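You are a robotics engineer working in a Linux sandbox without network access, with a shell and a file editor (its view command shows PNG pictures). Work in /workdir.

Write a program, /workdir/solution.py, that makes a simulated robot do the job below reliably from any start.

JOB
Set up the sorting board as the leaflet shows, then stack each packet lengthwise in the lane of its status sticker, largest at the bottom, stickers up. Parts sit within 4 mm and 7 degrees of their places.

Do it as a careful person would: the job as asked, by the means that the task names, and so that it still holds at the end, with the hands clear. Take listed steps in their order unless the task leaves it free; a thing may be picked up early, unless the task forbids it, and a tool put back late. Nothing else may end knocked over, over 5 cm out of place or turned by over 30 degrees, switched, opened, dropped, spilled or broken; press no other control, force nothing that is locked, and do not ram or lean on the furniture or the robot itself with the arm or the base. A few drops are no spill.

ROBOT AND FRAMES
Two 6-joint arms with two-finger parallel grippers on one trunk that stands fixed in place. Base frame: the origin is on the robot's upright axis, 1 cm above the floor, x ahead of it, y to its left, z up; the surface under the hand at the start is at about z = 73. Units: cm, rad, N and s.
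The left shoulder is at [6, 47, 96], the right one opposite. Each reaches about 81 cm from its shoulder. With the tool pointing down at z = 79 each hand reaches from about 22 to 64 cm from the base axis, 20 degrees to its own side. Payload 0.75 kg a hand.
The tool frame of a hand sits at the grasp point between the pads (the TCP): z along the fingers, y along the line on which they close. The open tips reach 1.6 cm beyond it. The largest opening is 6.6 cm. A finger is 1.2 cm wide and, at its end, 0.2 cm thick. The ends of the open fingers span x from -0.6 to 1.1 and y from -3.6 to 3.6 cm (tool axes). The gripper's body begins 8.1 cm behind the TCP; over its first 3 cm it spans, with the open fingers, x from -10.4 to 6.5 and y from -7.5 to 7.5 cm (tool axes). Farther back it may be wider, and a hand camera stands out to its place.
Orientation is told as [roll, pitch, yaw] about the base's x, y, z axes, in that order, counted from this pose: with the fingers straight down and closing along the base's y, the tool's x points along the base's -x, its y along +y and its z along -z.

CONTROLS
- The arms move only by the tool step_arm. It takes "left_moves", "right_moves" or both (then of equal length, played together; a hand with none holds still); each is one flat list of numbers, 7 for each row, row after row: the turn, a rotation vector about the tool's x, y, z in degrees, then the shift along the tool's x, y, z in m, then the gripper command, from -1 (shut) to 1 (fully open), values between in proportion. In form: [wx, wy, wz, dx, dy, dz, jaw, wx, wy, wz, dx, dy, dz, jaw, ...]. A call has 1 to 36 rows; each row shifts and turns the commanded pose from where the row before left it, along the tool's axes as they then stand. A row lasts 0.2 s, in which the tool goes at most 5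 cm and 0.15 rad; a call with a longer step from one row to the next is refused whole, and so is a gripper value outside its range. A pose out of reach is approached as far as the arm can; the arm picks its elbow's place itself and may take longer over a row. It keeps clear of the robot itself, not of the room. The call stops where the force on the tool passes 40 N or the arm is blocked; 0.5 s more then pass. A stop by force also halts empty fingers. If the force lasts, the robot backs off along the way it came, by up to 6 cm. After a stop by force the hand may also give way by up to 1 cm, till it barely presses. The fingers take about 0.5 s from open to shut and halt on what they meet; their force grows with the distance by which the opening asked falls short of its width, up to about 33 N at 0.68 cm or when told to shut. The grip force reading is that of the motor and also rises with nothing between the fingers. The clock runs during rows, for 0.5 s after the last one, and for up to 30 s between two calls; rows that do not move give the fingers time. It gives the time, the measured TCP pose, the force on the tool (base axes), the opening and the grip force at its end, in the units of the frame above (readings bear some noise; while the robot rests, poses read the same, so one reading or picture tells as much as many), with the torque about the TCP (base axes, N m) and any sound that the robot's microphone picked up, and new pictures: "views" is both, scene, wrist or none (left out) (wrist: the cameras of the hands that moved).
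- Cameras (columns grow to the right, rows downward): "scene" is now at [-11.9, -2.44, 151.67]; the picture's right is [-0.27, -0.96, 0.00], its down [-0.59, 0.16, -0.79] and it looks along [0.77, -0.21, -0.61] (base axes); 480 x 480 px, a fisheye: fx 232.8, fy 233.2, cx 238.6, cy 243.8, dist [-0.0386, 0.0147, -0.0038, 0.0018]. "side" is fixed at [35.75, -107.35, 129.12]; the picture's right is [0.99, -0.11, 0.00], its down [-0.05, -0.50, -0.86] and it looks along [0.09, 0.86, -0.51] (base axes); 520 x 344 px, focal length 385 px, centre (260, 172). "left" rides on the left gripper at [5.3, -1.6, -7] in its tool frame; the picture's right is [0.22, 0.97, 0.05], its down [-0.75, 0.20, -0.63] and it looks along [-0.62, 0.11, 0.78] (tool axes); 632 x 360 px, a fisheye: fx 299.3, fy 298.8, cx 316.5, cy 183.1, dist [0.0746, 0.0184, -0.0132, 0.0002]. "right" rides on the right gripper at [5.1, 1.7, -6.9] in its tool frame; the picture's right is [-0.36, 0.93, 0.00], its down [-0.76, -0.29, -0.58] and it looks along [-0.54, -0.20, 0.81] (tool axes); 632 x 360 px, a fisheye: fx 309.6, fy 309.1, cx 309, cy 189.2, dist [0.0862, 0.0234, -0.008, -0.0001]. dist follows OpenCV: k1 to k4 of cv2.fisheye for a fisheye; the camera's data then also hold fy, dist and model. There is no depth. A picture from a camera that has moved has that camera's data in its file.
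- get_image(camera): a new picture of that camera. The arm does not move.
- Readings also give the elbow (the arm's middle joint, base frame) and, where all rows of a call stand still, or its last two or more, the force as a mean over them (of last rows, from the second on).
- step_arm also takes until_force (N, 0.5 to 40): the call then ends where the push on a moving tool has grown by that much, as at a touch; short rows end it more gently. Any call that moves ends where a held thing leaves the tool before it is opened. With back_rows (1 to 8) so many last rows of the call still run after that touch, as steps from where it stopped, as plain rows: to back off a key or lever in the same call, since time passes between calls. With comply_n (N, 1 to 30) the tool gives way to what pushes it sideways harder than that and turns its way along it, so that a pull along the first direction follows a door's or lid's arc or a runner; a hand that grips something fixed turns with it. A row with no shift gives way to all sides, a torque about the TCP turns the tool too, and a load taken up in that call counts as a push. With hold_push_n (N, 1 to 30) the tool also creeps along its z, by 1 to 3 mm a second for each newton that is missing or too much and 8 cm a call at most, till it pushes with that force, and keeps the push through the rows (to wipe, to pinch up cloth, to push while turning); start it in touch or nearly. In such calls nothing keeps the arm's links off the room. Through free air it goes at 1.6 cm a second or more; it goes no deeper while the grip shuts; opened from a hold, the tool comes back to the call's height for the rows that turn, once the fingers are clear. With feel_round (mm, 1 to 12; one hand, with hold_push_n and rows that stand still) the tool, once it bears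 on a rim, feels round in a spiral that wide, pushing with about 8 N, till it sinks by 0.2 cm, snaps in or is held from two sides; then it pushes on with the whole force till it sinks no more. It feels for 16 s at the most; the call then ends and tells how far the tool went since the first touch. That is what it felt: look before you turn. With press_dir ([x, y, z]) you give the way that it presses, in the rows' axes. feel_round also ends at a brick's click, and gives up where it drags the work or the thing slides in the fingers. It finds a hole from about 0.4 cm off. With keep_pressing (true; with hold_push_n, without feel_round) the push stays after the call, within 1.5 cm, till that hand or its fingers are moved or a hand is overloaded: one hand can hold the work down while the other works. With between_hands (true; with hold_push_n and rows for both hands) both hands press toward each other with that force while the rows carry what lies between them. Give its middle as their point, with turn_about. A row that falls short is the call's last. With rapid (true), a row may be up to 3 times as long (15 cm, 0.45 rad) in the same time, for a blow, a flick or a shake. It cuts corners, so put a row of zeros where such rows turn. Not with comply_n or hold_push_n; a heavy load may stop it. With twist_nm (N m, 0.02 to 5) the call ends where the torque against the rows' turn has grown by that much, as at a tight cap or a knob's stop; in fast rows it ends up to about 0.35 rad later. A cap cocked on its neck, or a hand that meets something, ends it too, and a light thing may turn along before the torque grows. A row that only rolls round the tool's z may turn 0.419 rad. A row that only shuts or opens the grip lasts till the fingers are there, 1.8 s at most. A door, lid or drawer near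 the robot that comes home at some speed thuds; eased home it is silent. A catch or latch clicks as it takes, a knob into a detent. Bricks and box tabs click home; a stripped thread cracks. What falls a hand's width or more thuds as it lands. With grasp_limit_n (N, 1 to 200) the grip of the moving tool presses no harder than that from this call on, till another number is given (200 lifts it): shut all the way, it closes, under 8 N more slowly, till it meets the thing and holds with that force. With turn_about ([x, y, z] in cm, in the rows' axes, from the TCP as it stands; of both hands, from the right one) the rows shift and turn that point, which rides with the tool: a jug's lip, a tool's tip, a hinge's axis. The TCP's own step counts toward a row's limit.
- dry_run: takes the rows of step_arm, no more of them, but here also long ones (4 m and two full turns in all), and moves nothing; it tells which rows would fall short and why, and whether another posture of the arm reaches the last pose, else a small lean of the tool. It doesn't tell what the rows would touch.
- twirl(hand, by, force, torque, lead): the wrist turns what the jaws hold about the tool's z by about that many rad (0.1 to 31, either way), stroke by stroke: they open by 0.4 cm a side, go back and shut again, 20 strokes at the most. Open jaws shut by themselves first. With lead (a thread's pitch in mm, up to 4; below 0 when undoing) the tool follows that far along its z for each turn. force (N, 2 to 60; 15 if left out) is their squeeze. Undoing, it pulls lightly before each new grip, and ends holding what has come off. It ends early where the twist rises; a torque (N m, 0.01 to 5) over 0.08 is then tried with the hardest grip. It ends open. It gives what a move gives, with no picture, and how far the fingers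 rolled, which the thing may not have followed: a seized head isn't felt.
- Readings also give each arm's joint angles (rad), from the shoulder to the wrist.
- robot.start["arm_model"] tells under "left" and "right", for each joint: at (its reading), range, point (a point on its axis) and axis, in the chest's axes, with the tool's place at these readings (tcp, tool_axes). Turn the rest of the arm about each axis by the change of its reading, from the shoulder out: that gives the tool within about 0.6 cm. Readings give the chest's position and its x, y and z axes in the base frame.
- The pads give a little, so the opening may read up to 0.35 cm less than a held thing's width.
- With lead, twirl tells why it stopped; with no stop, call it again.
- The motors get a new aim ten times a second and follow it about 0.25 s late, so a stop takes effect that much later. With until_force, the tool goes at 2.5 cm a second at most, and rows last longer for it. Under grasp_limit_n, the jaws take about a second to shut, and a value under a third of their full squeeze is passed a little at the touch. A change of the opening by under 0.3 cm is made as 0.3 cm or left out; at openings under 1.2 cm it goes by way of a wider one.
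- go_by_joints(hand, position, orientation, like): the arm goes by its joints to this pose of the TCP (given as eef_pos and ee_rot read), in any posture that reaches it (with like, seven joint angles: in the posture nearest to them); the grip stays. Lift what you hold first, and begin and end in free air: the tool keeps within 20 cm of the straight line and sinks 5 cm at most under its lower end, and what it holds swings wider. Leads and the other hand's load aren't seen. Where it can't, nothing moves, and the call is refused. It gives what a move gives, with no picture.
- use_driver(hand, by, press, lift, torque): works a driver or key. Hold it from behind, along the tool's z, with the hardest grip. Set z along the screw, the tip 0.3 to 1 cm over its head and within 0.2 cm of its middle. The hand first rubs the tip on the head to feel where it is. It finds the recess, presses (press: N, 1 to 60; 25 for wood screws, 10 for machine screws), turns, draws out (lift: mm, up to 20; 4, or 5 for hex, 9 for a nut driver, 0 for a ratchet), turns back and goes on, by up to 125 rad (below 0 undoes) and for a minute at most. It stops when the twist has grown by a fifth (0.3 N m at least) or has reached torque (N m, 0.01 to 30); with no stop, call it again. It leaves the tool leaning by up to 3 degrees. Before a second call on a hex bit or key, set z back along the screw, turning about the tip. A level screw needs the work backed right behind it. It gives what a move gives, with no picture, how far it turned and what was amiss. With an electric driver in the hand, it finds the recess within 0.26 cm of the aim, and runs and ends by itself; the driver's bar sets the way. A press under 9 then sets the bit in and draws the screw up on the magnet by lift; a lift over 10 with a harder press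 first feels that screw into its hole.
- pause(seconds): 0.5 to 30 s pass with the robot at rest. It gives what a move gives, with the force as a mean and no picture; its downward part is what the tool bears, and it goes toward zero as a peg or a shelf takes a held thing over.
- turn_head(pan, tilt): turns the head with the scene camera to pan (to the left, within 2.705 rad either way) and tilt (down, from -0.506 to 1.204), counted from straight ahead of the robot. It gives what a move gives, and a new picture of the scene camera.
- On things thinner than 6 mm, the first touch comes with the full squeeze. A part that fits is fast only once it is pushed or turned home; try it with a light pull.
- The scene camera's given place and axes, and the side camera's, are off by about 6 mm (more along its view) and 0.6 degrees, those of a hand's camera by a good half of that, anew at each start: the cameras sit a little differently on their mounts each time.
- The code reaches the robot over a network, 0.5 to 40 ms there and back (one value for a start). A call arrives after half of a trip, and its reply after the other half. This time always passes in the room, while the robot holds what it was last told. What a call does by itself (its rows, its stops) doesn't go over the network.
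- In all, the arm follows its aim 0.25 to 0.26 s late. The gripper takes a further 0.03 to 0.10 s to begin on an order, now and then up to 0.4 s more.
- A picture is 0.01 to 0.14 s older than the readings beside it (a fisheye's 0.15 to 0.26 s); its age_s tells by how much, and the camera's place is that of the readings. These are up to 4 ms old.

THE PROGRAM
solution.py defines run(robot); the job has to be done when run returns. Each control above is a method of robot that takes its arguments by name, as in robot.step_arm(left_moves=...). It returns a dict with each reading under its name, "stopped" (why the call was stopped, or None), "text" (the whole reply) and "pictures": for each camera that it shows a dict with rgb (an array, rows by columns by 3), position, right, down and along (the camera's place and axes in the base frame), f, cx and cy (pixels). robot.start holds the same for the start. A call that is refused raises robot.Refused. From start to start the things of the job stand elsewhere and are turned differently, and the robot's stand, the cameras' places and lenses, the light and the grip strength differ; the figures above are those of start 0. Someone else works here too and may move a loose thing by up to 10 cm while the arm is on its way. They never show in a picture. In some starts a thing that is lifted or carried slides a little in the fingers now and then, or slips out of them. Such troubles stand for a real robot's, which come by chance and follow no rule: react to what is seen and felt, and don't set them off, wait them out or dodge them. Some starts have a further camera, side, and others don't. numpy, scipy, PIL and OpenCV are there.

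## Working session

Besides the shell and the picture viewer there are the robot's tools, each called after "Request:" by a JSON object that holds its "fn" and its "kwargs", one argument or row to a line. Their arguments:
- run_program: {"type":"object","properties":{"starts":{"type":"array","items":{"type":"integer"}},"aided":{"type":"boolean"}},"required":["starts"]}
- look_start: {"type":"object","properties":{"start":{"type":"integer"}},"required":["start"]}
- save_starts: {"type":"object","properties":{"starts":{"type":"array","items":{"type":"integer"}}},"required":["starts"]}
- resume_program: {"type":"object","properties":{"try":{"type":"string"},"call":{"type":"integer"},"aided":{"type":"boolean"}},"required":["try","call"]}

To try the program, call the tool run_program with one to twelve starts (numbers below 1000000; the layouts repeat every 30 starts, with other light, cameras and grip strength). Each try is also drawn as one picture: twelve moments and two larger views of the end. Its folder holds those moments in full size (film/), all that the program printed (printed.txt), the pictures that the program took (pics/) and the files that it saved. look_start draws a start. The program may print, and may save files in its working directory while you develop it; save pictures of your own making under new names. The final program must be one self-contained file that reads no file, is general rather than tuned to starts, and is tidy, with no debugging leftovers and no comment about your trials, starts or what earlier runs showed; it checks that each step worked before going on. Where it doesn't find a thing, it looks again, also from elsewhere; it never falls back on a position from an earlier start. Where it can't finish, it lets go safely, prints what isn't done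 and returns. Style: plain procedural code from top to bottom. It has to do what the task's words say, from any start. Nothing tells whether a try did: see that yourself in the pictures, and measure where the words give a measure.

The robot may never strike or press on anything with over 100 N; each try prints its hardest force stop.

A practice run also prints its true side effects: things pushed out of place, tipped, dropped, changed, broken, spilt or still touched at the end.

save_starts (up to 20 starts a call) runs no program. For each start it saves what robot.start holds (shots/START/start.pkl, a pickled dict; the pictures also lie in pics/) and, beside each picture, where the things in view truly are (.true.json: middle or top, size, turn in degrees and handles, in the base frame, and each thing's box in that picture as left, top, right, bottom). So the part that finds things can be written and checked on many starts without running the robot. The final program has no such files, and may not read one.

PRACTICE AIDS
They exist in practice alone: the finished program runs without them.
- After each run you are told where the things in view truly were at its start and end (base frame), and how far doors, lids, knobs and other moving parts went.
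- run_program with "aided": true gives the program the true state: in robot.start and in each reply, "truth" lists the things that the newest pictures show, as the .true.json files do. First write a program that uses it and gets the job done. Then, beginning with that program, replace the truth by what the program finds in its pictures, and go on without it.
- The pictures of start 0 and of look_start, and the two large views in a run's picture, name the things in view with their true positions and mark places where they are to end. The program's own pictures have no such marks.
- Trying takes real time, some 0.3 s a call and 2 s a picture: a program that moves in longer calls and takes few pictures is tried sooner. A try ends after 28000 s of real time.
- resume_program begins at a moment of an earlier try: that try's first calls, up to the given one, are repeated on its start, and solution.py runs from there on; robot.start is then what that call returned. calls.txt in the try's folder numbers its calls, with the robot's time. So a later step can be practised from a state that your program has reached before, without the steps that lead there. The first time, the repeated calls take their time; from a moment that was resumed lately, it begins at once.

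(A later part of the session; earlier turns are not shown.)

View /workdir/v/a.png

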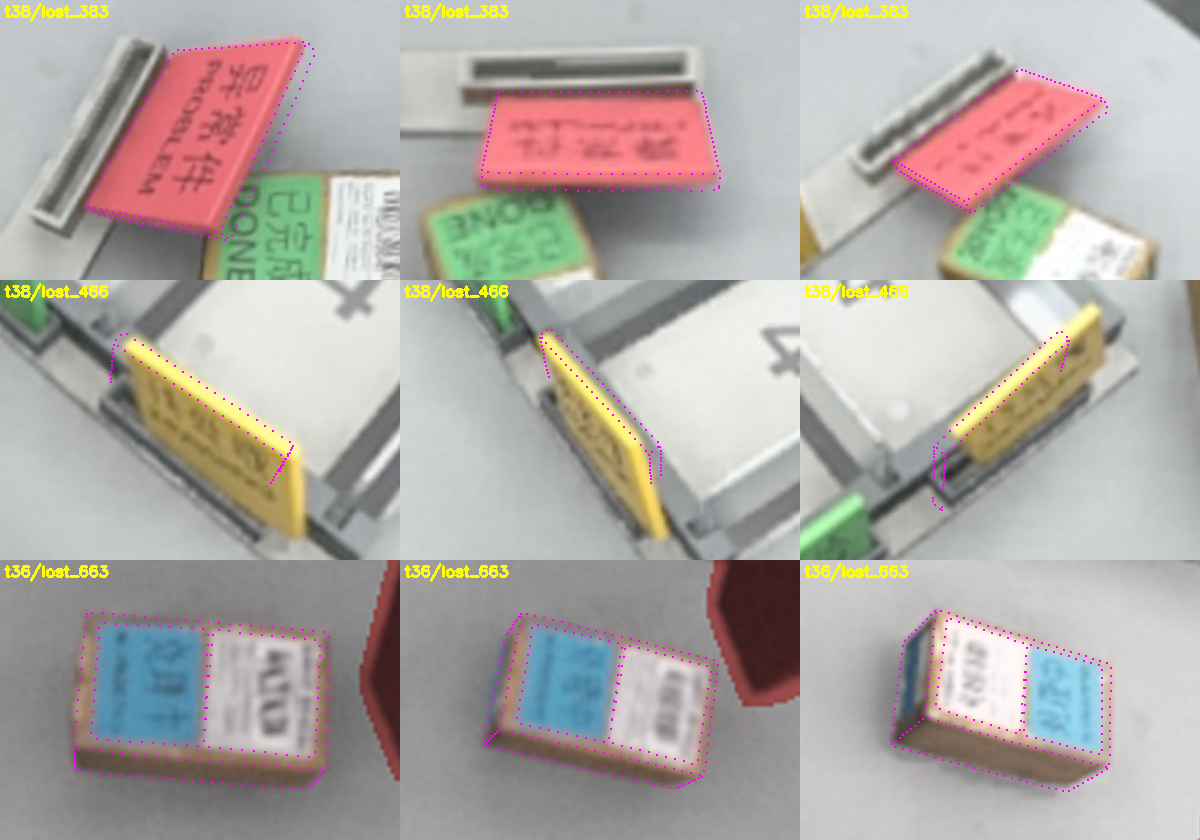

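```bash
cd /workdir && ls && wc -l src/*
```

```text
a.txt
b.txt
bak
bm.py
boards.pkl
build.sh
dbg0.py
dbg1.py
dbg2.py
dbg3.py
dbg4.py
dbg5.py
dbg6.py
dev.py
digits.pkl
e1.py
ed.py
fits.pkl
follow.pkl
hue.pkl
inhand.pkl
jaws.pkl
labels.pkl
lib.py
m1.py
m10.py
m11.py
m12.py
m13.py
m14.py
m15.py
m16.py
m17.py
m18.py
m19.py
m2.py
m20.py
m21.py
m22.py
m23.py
m24.py
m25.py
m26.py
m27.py
m28.py
m29.py
m3.py
m30.py
m31.py
m32.py
m33.py
m34.py
m35.py
m36.py
m37.py
m38.py
m4.py
m40.py
m41.py
m42.py
m43.py
m44.py
m45.py
m46.py
m47.py
m48.py
m49.py
m5.py
m50.py
m51.py
m52.py
m53.py
m54.py
m6.py
m7.py
m8.py
m9.py
masks.pkl
o.sh
o.txt
par.pkl
pics
pk.pkl
prof.pkl
runs
sd.pkl
shots
show.py
solution.py
src
start0
t.sh
tops.pkl
up.py
v
world2.pkl
world4.pkl
world6.pkl
world8.pkl
   177 src/10_geometry.py
   138 src/20_edges.py
    61 src/25_models.py
    96 src/27_parts.py
   108 src/30_arm.py
   220 src/40_motion.py
   229 src/50_calibrate.py
   198 src/60_find.py
    56 src/62_leaflet.py
    76 src/64_stock.py
   102 src/66_watch.py
    84 src/70_plan.py
   150 src/72_moves.py
   229 src/80_handle.py
   102 src/90_run.py
    34 src/kin0.py
  2060 total
```

```bash
cd /workdir && cat src/10_geometry.py src/20_edges.py
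```

```text
"""Sets up the sorting board (dividers, signs) and stacks the packets in their lanes.

Lengths are in cm, angles in rad, poses are 4 x 4 matrices in the base frame.
"""
import itertools

import cv2
import numpy as np
from scipy.spatial.transform import Rotation

X, Y, Z = np.eye(3)
DEG = np.pi / 180
CORNERS = np.array(list(itertools.product((-0.5, 0.5), repeat=3)))


# ---------------------------------------------------------------- geometry

def turn(vector):
    return cv2.Rodrigues(np.asarray(vector, float))[0]


def turns(axis, angles):
    """Turns about one axis by one or many angles."""
    angles, cross = np.asarray(angles)[..., None, None], np.cross(np.eye(3), axis)
    return np.eye(3) + np.sin(angles) * cross + (1 - np.cos(angles)) * (cross @ cross)


def turn_of(matrix):
    return Rotation.from_matrix(matrix[:3, :3]).as_rotvec()


def pose(place=(0, 0, 0), axes=np.eye(3)):
    """One or many poses."""
    T = np.zeros(np.broadcast_shapes(np.shape(place)[:-1], axes.shape[:-2]) + (4, 4))
    T[..., :3, :3], T[..., :3, 3], T[..., 3, 3] = axes, place, 1
    return T


def about(point, axes):
    """A turn about a point."""
    return pose(point - axes @ point, axes)


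def inverse(T):
    return pose(-T[:3, :3].T @ T[:3, 3], T[:3, :3].T)


def apply(T, points):
    return np.asarray(points, float) @ T[:3, :3].T + T[:3, 3]


def shifted(T, shift):
    return pose(shift) @ T


def twisted(T, twist):
    """T shifted by twist[:3] and turned about its own origin by twist[3:]."""
    return pose(T[:3, 3] + twist[:3], turn(twist[3:6]) @ T[:3, :3])


def twist_between(A, B):
    return np.r_[B[:3, 3] - A[:3, 3], turn_of(B[:3, :3] @ A[:3, :3].T)]


def unit(v):
    return v / (np.linalg.norm(v, axis=-1, keepdims=True) + 1e-12)


def heading(T):
    return np.arctan2(T[1, 0], T[0, 0])


def block(x0, x1, y0, y1, z0, z1):
    """A box as (pose of its middle, size)."""
    low, high = np.array([x0, y0, z0], float), np.array([x1, y1, z1], float)
    return pose((low + high) / 2), np.abs(high - low)


def placed(boxes, T, scale):
    return [(T @ pose(B[:3, 3] * scale, B[:3, :3]), size * scale) for B, size in boxes]


def hidden(eye, points, boxes, margin=-0.02):
    """Which points have one of the boxes between themselves and the eye."""
    out = np.zeros(len(points), bool)
    for T, size in boxes:
        start = (eye - T[:3, 3]) @ T[:3, :3]
        ray = (points - eye) @ T[:3, :3]
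        ray[np.abs(ray) < 1e-9] = 1e-9
        half = np.sign(ray) * (size / 2 + margin)
        enter, leave = ((-half - start) / ray).max(1), ((half - start) / ray).min(1)
        out |= (enter < leave) & (enter < 1) & (leave > 0)
    return out


def corners(box):
    return apply(box[0], CORNERS * box[1])


def gaps(pieces, boxes):
    """Distance (a lower bound; negative in overlap) of each convex piece of 8 corners from each box."""
    frames, half = np.array([b[0] for b in boxes]), np.array([b[1] for b in boxes]) / 2
    local = (pieces[:, None] - frames[:, None, :3, 3]) @ frames[:, :3, :3]
    gap = (np.maximum(local.min(2), -local.max(2)) - half).max(2)
    piece, box = np.nonzero(gap < 2.5)
    near = local[piece, box]
    sides = near[:, [4, 2, 1, 3, 5, 7]] - near[:, [0, 0, 0, 2, 4, 6]]
    axes = np.concatenate([np.cross(sides[:, [0, 0, 0, 1, 1]], sides[:, [1, 2, 3, 2, 4]])]
                          + [np.cross(sides, axis) for axis in (X, Y, Z)], 1)
    axes = unit(axes + 1e-7)
    spans = axes @ near.transpose(0, 2, 1)
    apart = np.maximum(spans.min(2), -spans.max(2)) - (np.abs(axes) * half[box, None]).sum(2)
    gap[piece, box] = np.maximum(gap[piece, box], apart.max(1))
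    return gap


def clearances(pieces, poses, boxes):
    """For each pose, the least gap between the pieces in that pose and the boxes, up to 4 cm."""
    out = np.full(len(poses), 4.0)
    middles = poses[:, None, :3, 3] + pieces.mean(1) @ np.swapaxes(poses[:, :3, :3], 1, 2)
    radii = np.linalg.norm(pieces - pieces.mean(1, keepdims=True), axis=2).max(1)
    for T, size in boxes:
        distance = np.linalg.norm(np.maximum(np.abs(apply(inverse(T), middles)) - size / 2, 0), axis=2) - radii
        which, piece = np.nonzero((distance < out[:, None]) & (out[:, None] > -0.5))
        if len(which):
            moved = pieces[piece] @ np.swapaxes(poses[which, :3, :3], 1, 2) + poses[which, None, :3, 3]
            np.minimum.at(out, which, gaps(moved, [(T, size)])[:, 0])
    return out


# ---------------------------------------------------------------- cameras

def make_view(picture):
    axes = np.array([picture["right"], picture["down"], picture["along"]], float).T
    rgb = np.ascontiguousarray(picture["rgb"], np.uint8)
    return {"T": pose(picture["position"], Rotation.from_matrix(axes).as_matrix()),
            "focal": np.array([picture["f"], picture.get("fy", picture["f"])], float),
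            "centre": np.array([picture["cx"], picture["cy"]], float) - 0.5,
            "lens": np.r_[np.asarray(picture["dist"], float)[::-1], 1.0],
            "rgb": rgb, "free": np.ones(rgb.shape[:2], np.uint8)}


def project(view, points):
    q = (points - view["T"][:3, 3]) @ view["T"][:3, :3]
    radius = np.hypot(q[..., 0], q[..., 1]) + 1e-9
    angle = np.minimum(np.arctan2(radius, q[..., 2]), 1.45)
    stretch = angle * np.polyval(view["lens"], angle ** 2) / radius
    return view["centre"] + view["focal"] * q[..., :2] * stretch[..., None]


def rays(view, pixels):
    q = (np.asarray(pixels, float) - view["centre"]) / view["focal"]
    radius = np.linalg.norm(q, axis=-1, keepdims=True) + 1e-9
    angle = radius
    for _ in range(8):
        angle = radius / np.polyval(view["lens"], angle ** 2)
    return np.concatenate([q / radius * np.sin(angle), np.cos(angle)], -1) @ view["T"][:3, :3].T


def on_level(view, pixels, height):
    ray, eye = rays(view, pixels), view["T"][:3, 3]
    return eye + ray * ((height - eye[2]) / np.minimum(ray[..., 2:], -0.02))


def sample(image, pixels, how=cv2.INTER_LINEAR):
    flat = np.asarray(pixels, np.float32).reshape(-1, 2)
    grid = np.resize(flat, (len(flat) // 512 + 1, 512, 2))
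    values = cv2.remap(image, grid, None, how).astype(np.float32)
    return values.reshape((-1,) + image.shape[2:])[:len(flat)].reshape(pixels.shape[:-1] + image.shape[2:])


def in_sight(view, pixels, border=3):
    rows, columns = view["free"].shape
    inside = (pixels >= border).all(-1) & (pixels < np.array([columns, rows]) - border - 1).all(-1)
    return inside & (sample(view["free"], pixels, cv2.INTER_NEAREST) > 0)


# ---------------------------------------------------------------- fitting edge models to pictures
# An edge model has one row for each sample: place (3), direction of the edge (3) and the
# direction toward its brighter side (3; zeros where that is not known).

def line(a, b, brighter=(0, 0, 0), step=0.35):
    a, b = np.array(a, float), np.array(b, float)
    count = max(1, round(np.linalg.norm(b - a) / step))
    share = (np.arange(count)[:, None] + 0.5) / count
    return np.c_[a + share * (b - a), np.tile(np.r_[unit(b - a), brighter], (count, 1))]


def slopes(view, blur):
    """Colour gradients of a picture relative to its local brightness: [d/du rgb], [d/dv rgb]."""
    soft = cv2.GaussianBlur(view["rgb"].astype(np.float32), (0, 0), blur)
    level = cv2.GaussianBlur(cv2.transform(soft, np.full((1, 3), 1 / 3)), (0, 0), 1.7 * blur + 1)[..., None] + 25
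    gain = np.float32(np.hypot(blur, 1.0) / 8) / level
    return cv2.Sobel(soft, -1, 1, 0) * gain, cv2.Sobel(soft, -1, 0, 1) * gain


def strength(gradient, polarity):
    """How much colour gradients across an edge look like that edge."""
    return np.where(polarity == 0, np.sqrt((gradient ** 2).mean(-1)), gradient.mean(-1) * polarity)


def edges_in_view(view, edges, T, scale, own, others):
    """The visible samples: indices, places, pixels, normals in the picture and polarities."""
    points, eye = apply(T, edges[:, :3] * scale), view["T"][:3, 3]
    index = np.flatnonzero(in_sight(view, project(view, points)))
    index = index[~hidden(eye, points[index], placed(own, T, scale))]
    index = index[~hidden(eye, points[index], others, 0.15)]
    points = points[index]
    pixels = project(view, points)
    along = unit(project(view, points + 0.02 * edges[index, 3:6] @ T[:3, :3].T) - pixels)
    normal = along[:, ::-1] * [1, -1]
    toward = project(view, points + 0.02 * edges[index, 6:9] @ T[:3, :3].T) - pixels
    return index, points, pixels, normal, np.sign(np.round((toward * normal).sum(1), 6))


def flow(view, points, origin, modes):
    """Pixel motion of points for each mode (shift, turn about the origin, growth)."""
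    arm = (points - origin)[:, None]
    motion = modes[:, :3] + np.cross(modes[:, 3:6], arm) + modes[:, 6:] * arm
    return (project(view, points[:, None] + 0.001 * motion) - project(view, points)[:, None]) / 0.001


def edge_candidates(view, pixels, normal, polarity, reach):
    """Offsets along the normals, and strengths, of the edges near each sample."""
    steps = np.arange(-reach - 2.0, reach + 2.1)
    path = pixels[:, None] + steps[:, None] * normal[:, None]
    side = (normal[:, ::-1] * [1, -1])[:, None]
    profile = sum(sample(view["rgb"], path + s * side) for s in (-1.3, 0, 1.3)) / 3
    free = in_sight(view, path, 1)
    slope = strength((profile[:, 2:] - profile[:, :-2]) / 2, polarity[:, None])
    before, peak, after = slope[:, :-2], slope[:, 1:-1], slope[:, 2:]
    level = (profile[:, 4:] + profile[:, :-4]).mean(2) / 2 + 25
    power = np.where((peak > before) & (peak >= after) & (peak > 0) & free[:, 4:] & free[:, :-4], peak / level, 0)
    offset = steps[2:-2] + np.clip(0.5 * (after - before) / np.maximum(2 * peak - before - after, 1e-6), -1, 1)
    return offset, power


def distinct_best(score, places, apart, count):
    """Indices of the best places that lie that far apart."""
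    best, left = [], np.argsort(-score)[:2000]
    while len(best) < count and len(left):
        best.append(left[0])
        left = left[np.linalg.norm(places[left] - places[left[0]], axis=1) > apart]
    return best


def search_edges(views, edges, T, scale, modes, own, others):
    """The mixes of modes that lay the model best on the pictures' edges, by a narrowing search."""
    random = np.random.default_rng(0)
    seen = []
    for view in views:
        _, points, pixels, normal, polarity = edges_in_view(view, edges, T, scale, own, others)
        some = random.permutation(len(points))[:220]
        if len(some) >= 8:
            seen.append((view, pixels[some], normal[some].astype(np.float32), polarity[some].astype(np.float32),
                         flow(view, points[some], T[:3, 3], modes)))
    if not seen:
        return []
    motion = np.concatenate([s[4] for s in seen])
    metric = np.einsum("nmk,nlk->ml", motion, motion) / len(motion) + 1e-6 * np.eye(len(modes))
    spread = np.sqrt(np.trace(metric))
    mixes = 1.2 * random.normal(size=(2500 if spread > 12 else 900, len(modes)))
    for blur in [b for b in (6, 4, 2.5, 1.5) if b < max(spread / 2, 2)] + [0.8]:
        score = np.zeros(len(mixes))
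        for view, pixels, normal, polarity, motion in seen:
            where = pixels + np.tensordot(mixes, motion, (1, 1))
            du, dv = (sample(s, where) for s in slopes(view, blur))
            power = strength(du * normal[:, :1] + dv * normal[:, 1:], polarity)
            score += np.where(in_sight(view, where), power / (np.abs(power) + 0.08), 0.15).sum(1)
        score = score / sum(len(s[1]) for s in seen) - 0.002 * (mixes ** 2).sum(1)
        best = mixes[distinct_best(score, mixes @ np.linalg.cholesky(metric), max(0.8 * blur, 2), 20)]
        stride = np.linalg.cholesky(np.linalg.inv(metric / (0.6 * blur) ** 2 + 6 * np.eye(len(modes))))
        parents = (len(best) * random.random(600) ** 2).astype(int)
        mixes = np.r_[best, best[parents] + random.normal(size=(len(parents), len(modes))) @ stride.T]
    return best[:3]


def refine_edges(views, edges, T, scale, modes, own, others, mix):
    """Draws the model from a mix of modes onto the nearest edges. "support" is the share that it meets."""
    fit = {"T": T, "scale": scale, "support": 0.0, "count": 0, "information": np.zeros((7, 7)), "mix": mix}
    for reach, widths in ((6, (2.5, 2, 1.5)), (4, (1.5, 1.2, 1.0)), (3, (0.9, 0.8))):
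        now, size = twisted(T, mix @ modes), scale * (1 + mix @ modes[:, 6])
        parts = []
        for view in views:
            _, points, pixels, normal, polarity = edges_in_view(view, edges, now, size, own, others)
            if len(points):
                motion = np.einsum("nmk,nk->nm", flow(view, points, now[:3, 3], np.eye(7)), normal)
                parts.append((motion,) + edge_candidates(view, pixels, normal, polarity, reach))
        if sum(len(p[0]) for p in parts) < 8:
            return fit
        motion, offset, power = (np.concatenate(p) for p in zip(*parts))
        rate, trust, base = motion @ modes.T, power ** 2 / (power ** 2 + 0.04 ** 2), mix
        rows = np.arange(len(rate))
        for width in widths:
            miss = offset - (rate @ (mix - base))[:, None]
            weight = trust * np.exp(-0.5 * (miss / width) ** 2)
            pick = (weight * (power + 0.05) ** 0.5).argmax(1)
            miss, weight = miss[rows, pick], weight[rows, pick]
            mix = mix + np.linalg.solve((rate.T * weight) @ rate + np.eye(len(mix)), (rate.T * weight) @ miss - mix)
    return {"T": twisted(T, mix @ modes), "scale": scale * (1 + mix @ modes[:, 6]), "support": weight.mean(),
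            "count": len(weight), "information": (motion.T * weight) @ motion, "mix": mix}


def fit_edges(views, edges, T, scale, modes, own=(), others=()):
    """Fits a model that may move by a mix of modes (each row is one standard deviation)."""
    model = views, edges, T, scale, np.pad(modes, ((0, 0), (0, 7 - modes.shape[1]))), own, others
    fits = [refine_edges(*model, mix) for mix in (np.zeros(len(modes)), *search_edges(*model))]
    return max(fits, key=lambda fit: fit["support"] - 0.002 * fit["mix"] @ fit["mix"])


def modes_about(pivot, origin, twists):
    """Twists about a pivot, told as twists about another origin."""
    return np.c_[twists[:, :3] + np.cross(twists[:, 3:6], origin - pivot), twists[:, 3:]]
```

```bash
cd /workdir && cat src/25_models.py src/27_parts.py src/30_arm.py
```

```text
# ---------------------------------------------------------------- the kit
# All sizes are those of a kit of scale 1. The board's frame lies in the middle of its floor,
# x along the lanes and away from the signs, y to the left.

LANES = (15.0, 5.0, -5.0, -15.0)
SLOTS = (10.0, 0.0, -10.0, -20.0)
PLATE, RAIL_TOP, POCKET_X, POCKET_TOP = 0.85, 1.95, -9.87, 1.37
BOARD_BOXES = ([block(-10.65, 9.2, -21.5, 21.5, -PLATE, 0), block(-8, 8, 20.02, 20.6, 0, 4.1)]
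               + [block(8 * s, 9.2 * s, -21.5, 21.5, 0, RAIL_TOP) for s in (1, -1)]
               + [block(-10.5, -9.2, y - 3.58, y + 3.58, 0, POCKET_TOP) for y in LANES])
# Outlines of the lane numbers: the lane's y, then x and y of each corner in 0.01 cm.
NUMERALS = (
    (15, [169, 23, 126, 90, 108, 105, 74, 101, 112, 34, 105, 23, -114, 23, -124, 31, -124, 102, -133, 109, -164,
          108, -170, 101, -169, -115, -159, -123, -135, -123, -125, -116, -124, -54, -109, -43, 165, -41, 171,
          -21]),
    (5, [159, 70, 144, 90, 121, 106, 92, 116, 81, 112, 79, 57, 117, 31, 125, -5, 119, -25, 105, -39, 70, -45, 48,
          -38, 27, -23, -33, 46, -91, 101, -130, 121, -167, 120, -173, 111, -170, -111, -162, -116, -133, -116,
          -121, -110, -121, 29, -115, 39, -96, 32, -21, -55, 29, -98, 70, -110, 92, -110, 126, -100, 155, -74, 172,
          -28, 174, 20]),
    (-5, [172, 27, 162, 64, 148, 88, 124, 108, 91, 117, 84, 110, 81, 64, 116, 36, 124, 16, 124, -9, 110, -31, 81,
          -43, 52, -36, 32, -11, 26, 35, -14, 39, -21, 32, -24, -8, -36, -35, -62, -50, -93, -48, -112, -33, -123,
          -6, -118, 32, -75, 70, -79, 117, -93, 124, -131, 106, -158, 76, -171, 34, -171, -28, -165, -54, -149, -84,
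          -128, -103, -105, -112, -62, -115, -35, -105, -16, -88, 5, -50, 46, -98, 71, -106, 100, -106, 131, -95,
          158, -68, 172, -21]),
    (-15, [97, -24, -46, -24, -54, -10, -51, 67, -46, 72, -30, 67, 85, -8]),
    (-15, [171, -21, 162, -8, -40, 125, -56, 131, -90, 131, -99, 125, -99, -18, -111, -26, -165, -28, -170, -34,
          -170, -79, -160, -88, -108, -89, -99, -99, -96, -130, -60, -134, -53, -126, -53, -98, -41, -88, 165, -86,
          171, -78]),
)


def board_edges():
    edges = []
    for lane, outline in NUMERALS:
        points = np.pad(np.reshape(outline, (-1, 2)) / 100, ((0, 0), (0, 1))) + lane * Y
        edges += [line(a, b, np.cross(b - a, Z)) for a, b in zip(points, np.roll(points, -1, 0))]
    for s in (1, -1):
        inner, outer = 7.99 * s, 9.195 * s
        for y in SLOTS:
            edges += [line((inner, y + 0.7, 0), (inner, y + 9.3, 0), (-s, 0, -1), 0.45)]
            edges += [line((x, y + 0.7, RAIL_TOP), (x, y + 9.3, RAIL_TOP), step=0.45) for x in (inner, outer)]
            edges += [line((8.15 * s, y + 0.39 * e, RAIL_TOP), (8.85 * s, y + 0.39 * e, RAIL_TOP), e * Y, 0.2)
                      for e in (1, -1)]
        for y in (21.49, -21.49):
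            edges += [line((inner, y, RAIL_TOP), (outer, y, RAIL_TOP))]
            edges += [line((x, y, 0.2), (x, y, 1.8)) for x in (inner, outer)]
        edges += [line((inner, y, 2.2), (inner, y, 3.9)) for y in (20.02, 20.6)]
    edges += [line((-7, 20.02, 0), (7, 20.02, 0), (0, -1, -1), 0.45), line((-7, -21.42, 0), (7, -21.42, 0), step=0.6)]
    edges += [line((-7.5, y, 4.1), (7.5, y, 4.1), step=0.6) for y in (20.02, 20.6)]
    edges += [line((-10.65, -21, -0.6), (-10.65, 21, -0.6), (-1, 0, -1), 1.0)]
    edges += [line((-9.2, y - 1, 0), (-9.2, y + 1, 0), (-1, 0, -1)) for y in SLOTS[:3]]
    for y in LANES:
        for x, z, brighter in ((-10.5, 0.02, -X - Z), (-10.5, POCKET_TOP, X + Z), (-9.26, POCKET_TOP, -X)):
            edges += [line((x, y - 3.3, z), (x, y + 3.3, z), brighter, 0.45)]
        for e in (1, -1):
            edges += [line((-10.4, y + 3.58 * e, 0), (-9.4, y + 3.58 * e, 0), (0, e, -1)),
                      line((-10.5, y + 3.58 * e, 0.1), (-10.5, y + 3.58 * e, 1.3))]
    return np.concatenate(edges)


BOARD_EDGES = board_edges()
COLOURS = ("yellow", "blue", "green", "red")
PLAIN, BROWN = 4, 5
# Width, length and height of each packet, and the skew in degrees of its label and of its sticker.
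PACKETS = {"large": {"yellow": (5.5, 13.4, 4.2, 1.0, -2.0), "blue": (5.3, 12.8, 4.6, -0.8, 0.9),
                     "green": (5.6, 12.5, 4.4, -1.7, 3.2), "red": (5.4, 13.1, 4.8, -0.5, -0.4)},
           "medium": {"yellow": (4.9, 10.4, 3.4, 0.9, -1.9), "green": (5.0, 9.5, 3.6, -1.7, 3.0),
                      "red": (4.8, 10.1, 4.0, 1.3, -3.3)},
           "small": {"yellow": (4.3, 7.5, 2.6, 0.7, -0.6), "blue": (4.1, 7.0, 3.0, -1.4, 1.1),
                     "green": (4.4, 6.6, 2.8, -1.2, 0.5), "red": (4.2, 7.2, 3.2, 0.3, -0.6)}}
SIGN_SIZE, DIVIDER_SIZE = (0.5, 6.4, 5.8), (2.4, 17.7, 5.0)
FOOT_LENGTH, FOOT_TOP, SHEET, RACK_PLATE = 15.2, 0.27, 0.3, 0.5
HALF_TURN = pose(axes=turn(np.pi * Z))
FACES_DOWN = [np.eye(3)] + [turn(a * DEG) for a in (90 * Y, -90 * Y, 180 * Y, 90 * X, -90 * X)]


# A part's frame lies in the middle of its underside, with y along its length. Its skin has one
# row for each sample: place (3), outward normal (3), paint, and a weight that is negative for
# samples beside the part, where that paint should not be seen.

def outline(x, y0, y1, z, inside=0):
    """Edges of a level rectangle whose inside is brighter (1), darker (-1) or either (0)."""
    points = np.array([(-x, y0, z), (x, y0, z), (x, y1, z), (-x, y1, z)])
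    return [line(a, b, inside * np.cross(Z, b - a), 0.3) for a, b in zip(points, np.roll(points, -1, 0))]


def box_edges(size):
    x, y, z = np.array(size) * [0.5, 0.5, 1]
    uprights = [line((a, b, 0), (a, b, z), step=0.3) for a in (x, -x) for b in (y, -y)]
    return outline(x, -y, y, 0) + outline(x, -y, y, z) + uprights


def box_skin(size, paint):
    rows, half = [], np.array(size) / 2
    for normal in (X, Y, Z, -X, -Y, -Z):
        span = np.maximum(half - 0.8, 0) * (normal == 0)
        for offset in itertools.product(*(np.linspace(-s, s, int(s / 0.55) + 1) for s in span)):
            place = offset + half * (normal + Z)
            if paint(place, normal) is not None:
                rows.append([*place, *normal, paint(place, normal), 1 if paint(place, normal) < PLAIN else 0.4])
                outward = np.sign(offset) * np.isclose(np.abs(offset), span)
                if outward.any() and paint(place, normal) != PLAIN:
                    rows.append([*(place + 1.4 * outward), *normal, paint(place, normal), -0.8 * rows[-1][-1]])
    return np.array(rows)


def make_part(name, kind, colour, size, shown, edges, skin):
    """A part is a box of some size; its rounded corners show the edges of a box that is a little smaller."""
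    return {"name": name, "kind": kind, "colour": colour, "size": np.array(size), "rests": FACES_DOWN,
            "boxes": [(pose(size[2] / 2 * Z), np.array(size))], "opaque": [(pose(shown[2] / 2 * Z), np.array(shown))],
            "edges": np.concatenate(edges), "skin": skin, "T": None, "lost_at": None, "seat": None, "step": None,
            "tries": 0, "accepted": False}


def make_packet(grade, colour):
    (width, length, height, label_skew, sticker_skew), code = PACKETS[grade][colour], COLOURS.index(colour)
    size, label, sticker = (width, length, height), length / 2 - 0.47, min(length / 2 - 0.47, 3.66)

    def paint(place, normal):
        if normal[2] > 0:
            return code if place[1] < 0.5 + sticker - length / 2 else PLAIN if place[1] > 0 else BROWN
        return BROWN if normal[1] == 0 else code if abs(place[0]) < 1.4 and place[2] < height - 1.6 else None

    def patch(middle, span, skew, inside):
        rows = np.concatenate(outline(width / 2 - 0.375, -span / 2, span / 2, height - 0.1, inside))
        return (rows.reshape(-1, 3) @ turn(skew * DEG * Z).T).reshape(-1, 9) + middle * np.eye(9)[1]

    shown = np.subtract(size, (0.13, 0.15, 0.26))
    edges = box_edges(shown) + [patch((length - label) / 2 - 0.38, label, label_skew, 1),
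                                patch((sticker - length) / 2 + 0.5, sticker, sticker_skew, 0)]
    return make_part(f"{grade} {colour} packet", "packet", colour, size, shown, edges, box_skin(size, paint))


def make_sign(colour):
    skin, shown = box_skin(SIGN_SIZE, lambda place, normal: COLOURS.index(colour)), (0.5, 6.3, 5.7)
    return make_part(f"{colour} sign", "sign", colour, SIGN_SIZE, shown, box_edges(shown), skin)


def make_divider(number):
    x, y, z = np.array(DIVIDER_SIZE) * [0.5, 0.5, 1]
    half, lying = FOOT_LENGTH / 2, np.pi / 2 + np.arctan((x - SHEET / 2) / z)
    edges = (outline(x, -half, half, 0) + outline(x, -half, half, FOOT_TOP) + outline(0.13, 0.5 - y, y - 0.5, z, 1)
             + [line((0, end, 0.3), (0, end, z - 0.5), step=0.3) for end in (y, -y)]
             + [line((face, -half, FOOT_TOP), (face, half, FOOT_TOP), step=0.8) for face in (SHEET / 2, -SHEET / 2)])
    foot = block(-x, x, -half, half, 0, FOOT_TOP)
    part = make_part(f"divider {number}", "divider", None, DIVIDER_SIZE, DIVIDER_SIZE, edges, np.zeros((0, 8)))
    part.update(boxes=[block(-SHEET / 2, SHEET / 2, -y, y, 0, z), foot],
                opaque=[block(-SHEET / 2, SHEET / 2, -half, half, 0, 1.6 * FOOT_TOP), foot],
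                rests=[np.eye(3), turn(lying * Y), turn(-lying * Y)])
    return part


def make_parts():
    return ([make_packet(grade, colour) for grade in PACKETS for colour in PACKETS[grade]]
            + [make_sign(colour) for colour in COLOURS] + [make_divider(i + 1) for i in range(len(SLOTS))])


# ---------------------------------------------------------------- arm kinematics

HANDS = ("left", "right")
SIDE = {"left": 1, "right": -1}
OTHER = {"left": "right", "right": "left"}
JOINT_AXES = np.array([Z, Y, Y, Z, Y, Z])
LINKS = np.array([[0, 0, 0], [5.955, 0, 30], [0, 0, 20], [0, 0, 10], [0, 0, 10.48], [0, 0, 9.5]])
JOINT_LOW = np.array([-1.7, -1.0, 0.4, -2.0, 0.2, -3.0])
JOINT_HIGH = np.array([1.7, 1.2, 2.7, 2.0, 2.15, 3.0])
JOINT_SPARE = np.array([0.02, 0.025, 0.08, 0.05, 0.05, 0.08])
FINGERS_DOWN = np.diag([-1.0, 1.0, -1.0])
WIDE = 6.6


def shoulder(hand):
    return np.array([6.0, 47.0 * SIDE[hand], 96.0])


def chain(hand, q):
    """Tool pose, and a point and the direction of each joint's axis."""
    place, axes, points, directions = shoulder(hand), np.eye(3), [], []
    for axis, angle, link in zip(JOINT_AXES, q, LINKS):
        points.append(place)
        directions.append(axes @ axis)
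        axes = axes @ turn(axis * angle)
        place = place + axes @ link
    return pose(place, axes), np.array(points), np.array(directions)


def solve(hand, T):
    """Joint angles (elbow up) for one or many tool poses."""
    wrist = T[..., :3, 3] - 19.98 * T[..., :3, 2] - shoulder(hand)
    upper, crank = np.hypot(5.955, 30), np.arctan2(5.955, 30)
    bend = np.arccos(np.clip(((wrist ** 2).sum(-1) - upper ** 2 - 900) / (60 * upper), -1, 0.99))
    waist = np.arctan2(wrist[..., 1], wrist[..., 0])
    lift = (np.arctan2(np.hypot(wrist[..., 0], wrist[..., 1]), wrist[..., 2])
            - np.arctan2(30 * np.sin(bend), upper + 30 * np.cos(bend)) - crank)
    forearm = turns(Z, waist) @ turns(Y, lift + bend + crank)
    M = np.swapaxes(forearm, -1, -2) @ T[..., :3, :3]
    return np.stack([waist, lift, bend + crank, np.arctan2(M[..., 1, 2], M[..., 0, 2]),
                     np.arccos(np.clip(M[..., 2, 2], -1, 1)), np.arctan2(M[..., 2, 1], -M[..., 2, 0])], -1)


def reachable(arm, T, spare=0.0):
    q = solve(arm["hand"], T) - arm["offsets"]
    return ((q > JOINT_LOW + spare * JOINT_SPARE) & (q < JOINT_HIGH - spare * JOINT_SPARE)).all(-1)


def lag(q, direction):
    """Where the joints rest relative to their aims after moving in a direction (0: mid-friction)."""
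    elbow, forearm = 30.6 * np.sin(q[1] + 0.196), 30 * np.sin(q[1] + q[2])
    lever = elbow + 0.55 * forearm
    middle = np.array([0, 0.555 * lever + 4.1, 0.265 * forearm - 0.7, 0, 0, 0])
    friction = np.array([3.5, 0.335 * lever + 8.7, 0.095 * forearm + 4.8, 3.2, 4.0, 3.4])
    return (middle - direction * friction) / 1000


# ---------------------------------------------------------------- the gripper's shape
# Sections of a finger: z, x from and to, y from and to (counted outward from the opening).
FINGER = ((1.6, -0.17, 0.81, 0, 0.22), (-2.6, -1.66, 1.68, 0.41, 2.05), (-3.6, -2.0, 2.45, 0.5, 2.45),
          (-4.4, -2.3, 2.85, 0.58, 2.8), (-5.4, -2.5, 2.8, 0.68, 3.0), (-8.1, -2.0, 2.0, 0.7, 3.3))
TIP, PINCH = np.array([0.32, 0, 1.6]), np.array([0.32, 0, 1.25])


def frustum(a, b, side=1, outward=0.0):
    return np.array([(s[1 + i], side * (outward + s[3 + j]), s[0]) for i in (0, 1) for j in (0, 1) for s in (a, b)])


def finger_pieces(opening, sections=FINGER):
    return np.array([frustum(a, b, side, opening / 2) for a, b in zip(sections, sections[1:]) for side in (1, -1)])


def body_boxes(arm):
    """In the tool's frame: the fingers' rail, the wrist, the bracket, the camera and its stalk."""
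    x, y, z = arm["camera"][:3, 3]
    return [block(-2.4, 2.4, -7.5, 7.5, -10.8, -7.5), block(-3.2, 3.2, -3.8, 3.8, -22, -10.8),
            block(-10.4, -2.4, -2.8, 2.8, -14, -8.3), (arm["camera"] @ pose(-0.8 * Z), np.array([2.2, 1.7, 1.7])),
            block(2, x, y - 0.5, y + 0.5, z - 1.5, z)]


def gripper_pieces(arm, opening):
    return np.concatenate([finger_pieces(opening), [corners(box) for box in body_boxes(arm)]])


def gripper_boxes(arm, opening):
    slices = finger_pieces(opening, list(np.linspace(FINGER[0], FINGER[1], 5)) + list(FINGER[2:]))
    return [block(*np.c_[piece.min(0), piece.max(0)].ravel()) for piece in slices] + body_boxes(arm)


def finger_edges(opening):
    edges = []
    for s in (1, -1):
        y = s * opening / 2
        edges += [line((-0.17, y, 1.6), (-1.8, y + 0.45 * s, -3), -X, 0.2),
                  line((-0.17, y, 1.6), (0.81, y, 1.6), Z, 0.1),
                  line((0.81, y + 0.22 * s, 1.6), (1.54, y + 1.78 * s, -2), s * Y, 0.2)]
    return np.concatenate(edges)


def blank_out(view, pieces, spare):
    """Marks the picture of convex pieces as not to be used."""
    share = np.linspace(0, 1, 5)[:, None, None]
    for piece in pieces:
        points = np.concatenate([piece + share * (piece[np.arange(8) ^ bit] - piece) for bit in (1, 2, 4)])
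        cv2.fillConvexPoly(view["free"], cv2.convexHull(project(view, points.reshape(-1, 3)).astype(np.int32)), 0)
    view["free"] = cv2.erode(view["free"], np.ones((2 * spare + 1,) * 2))
```

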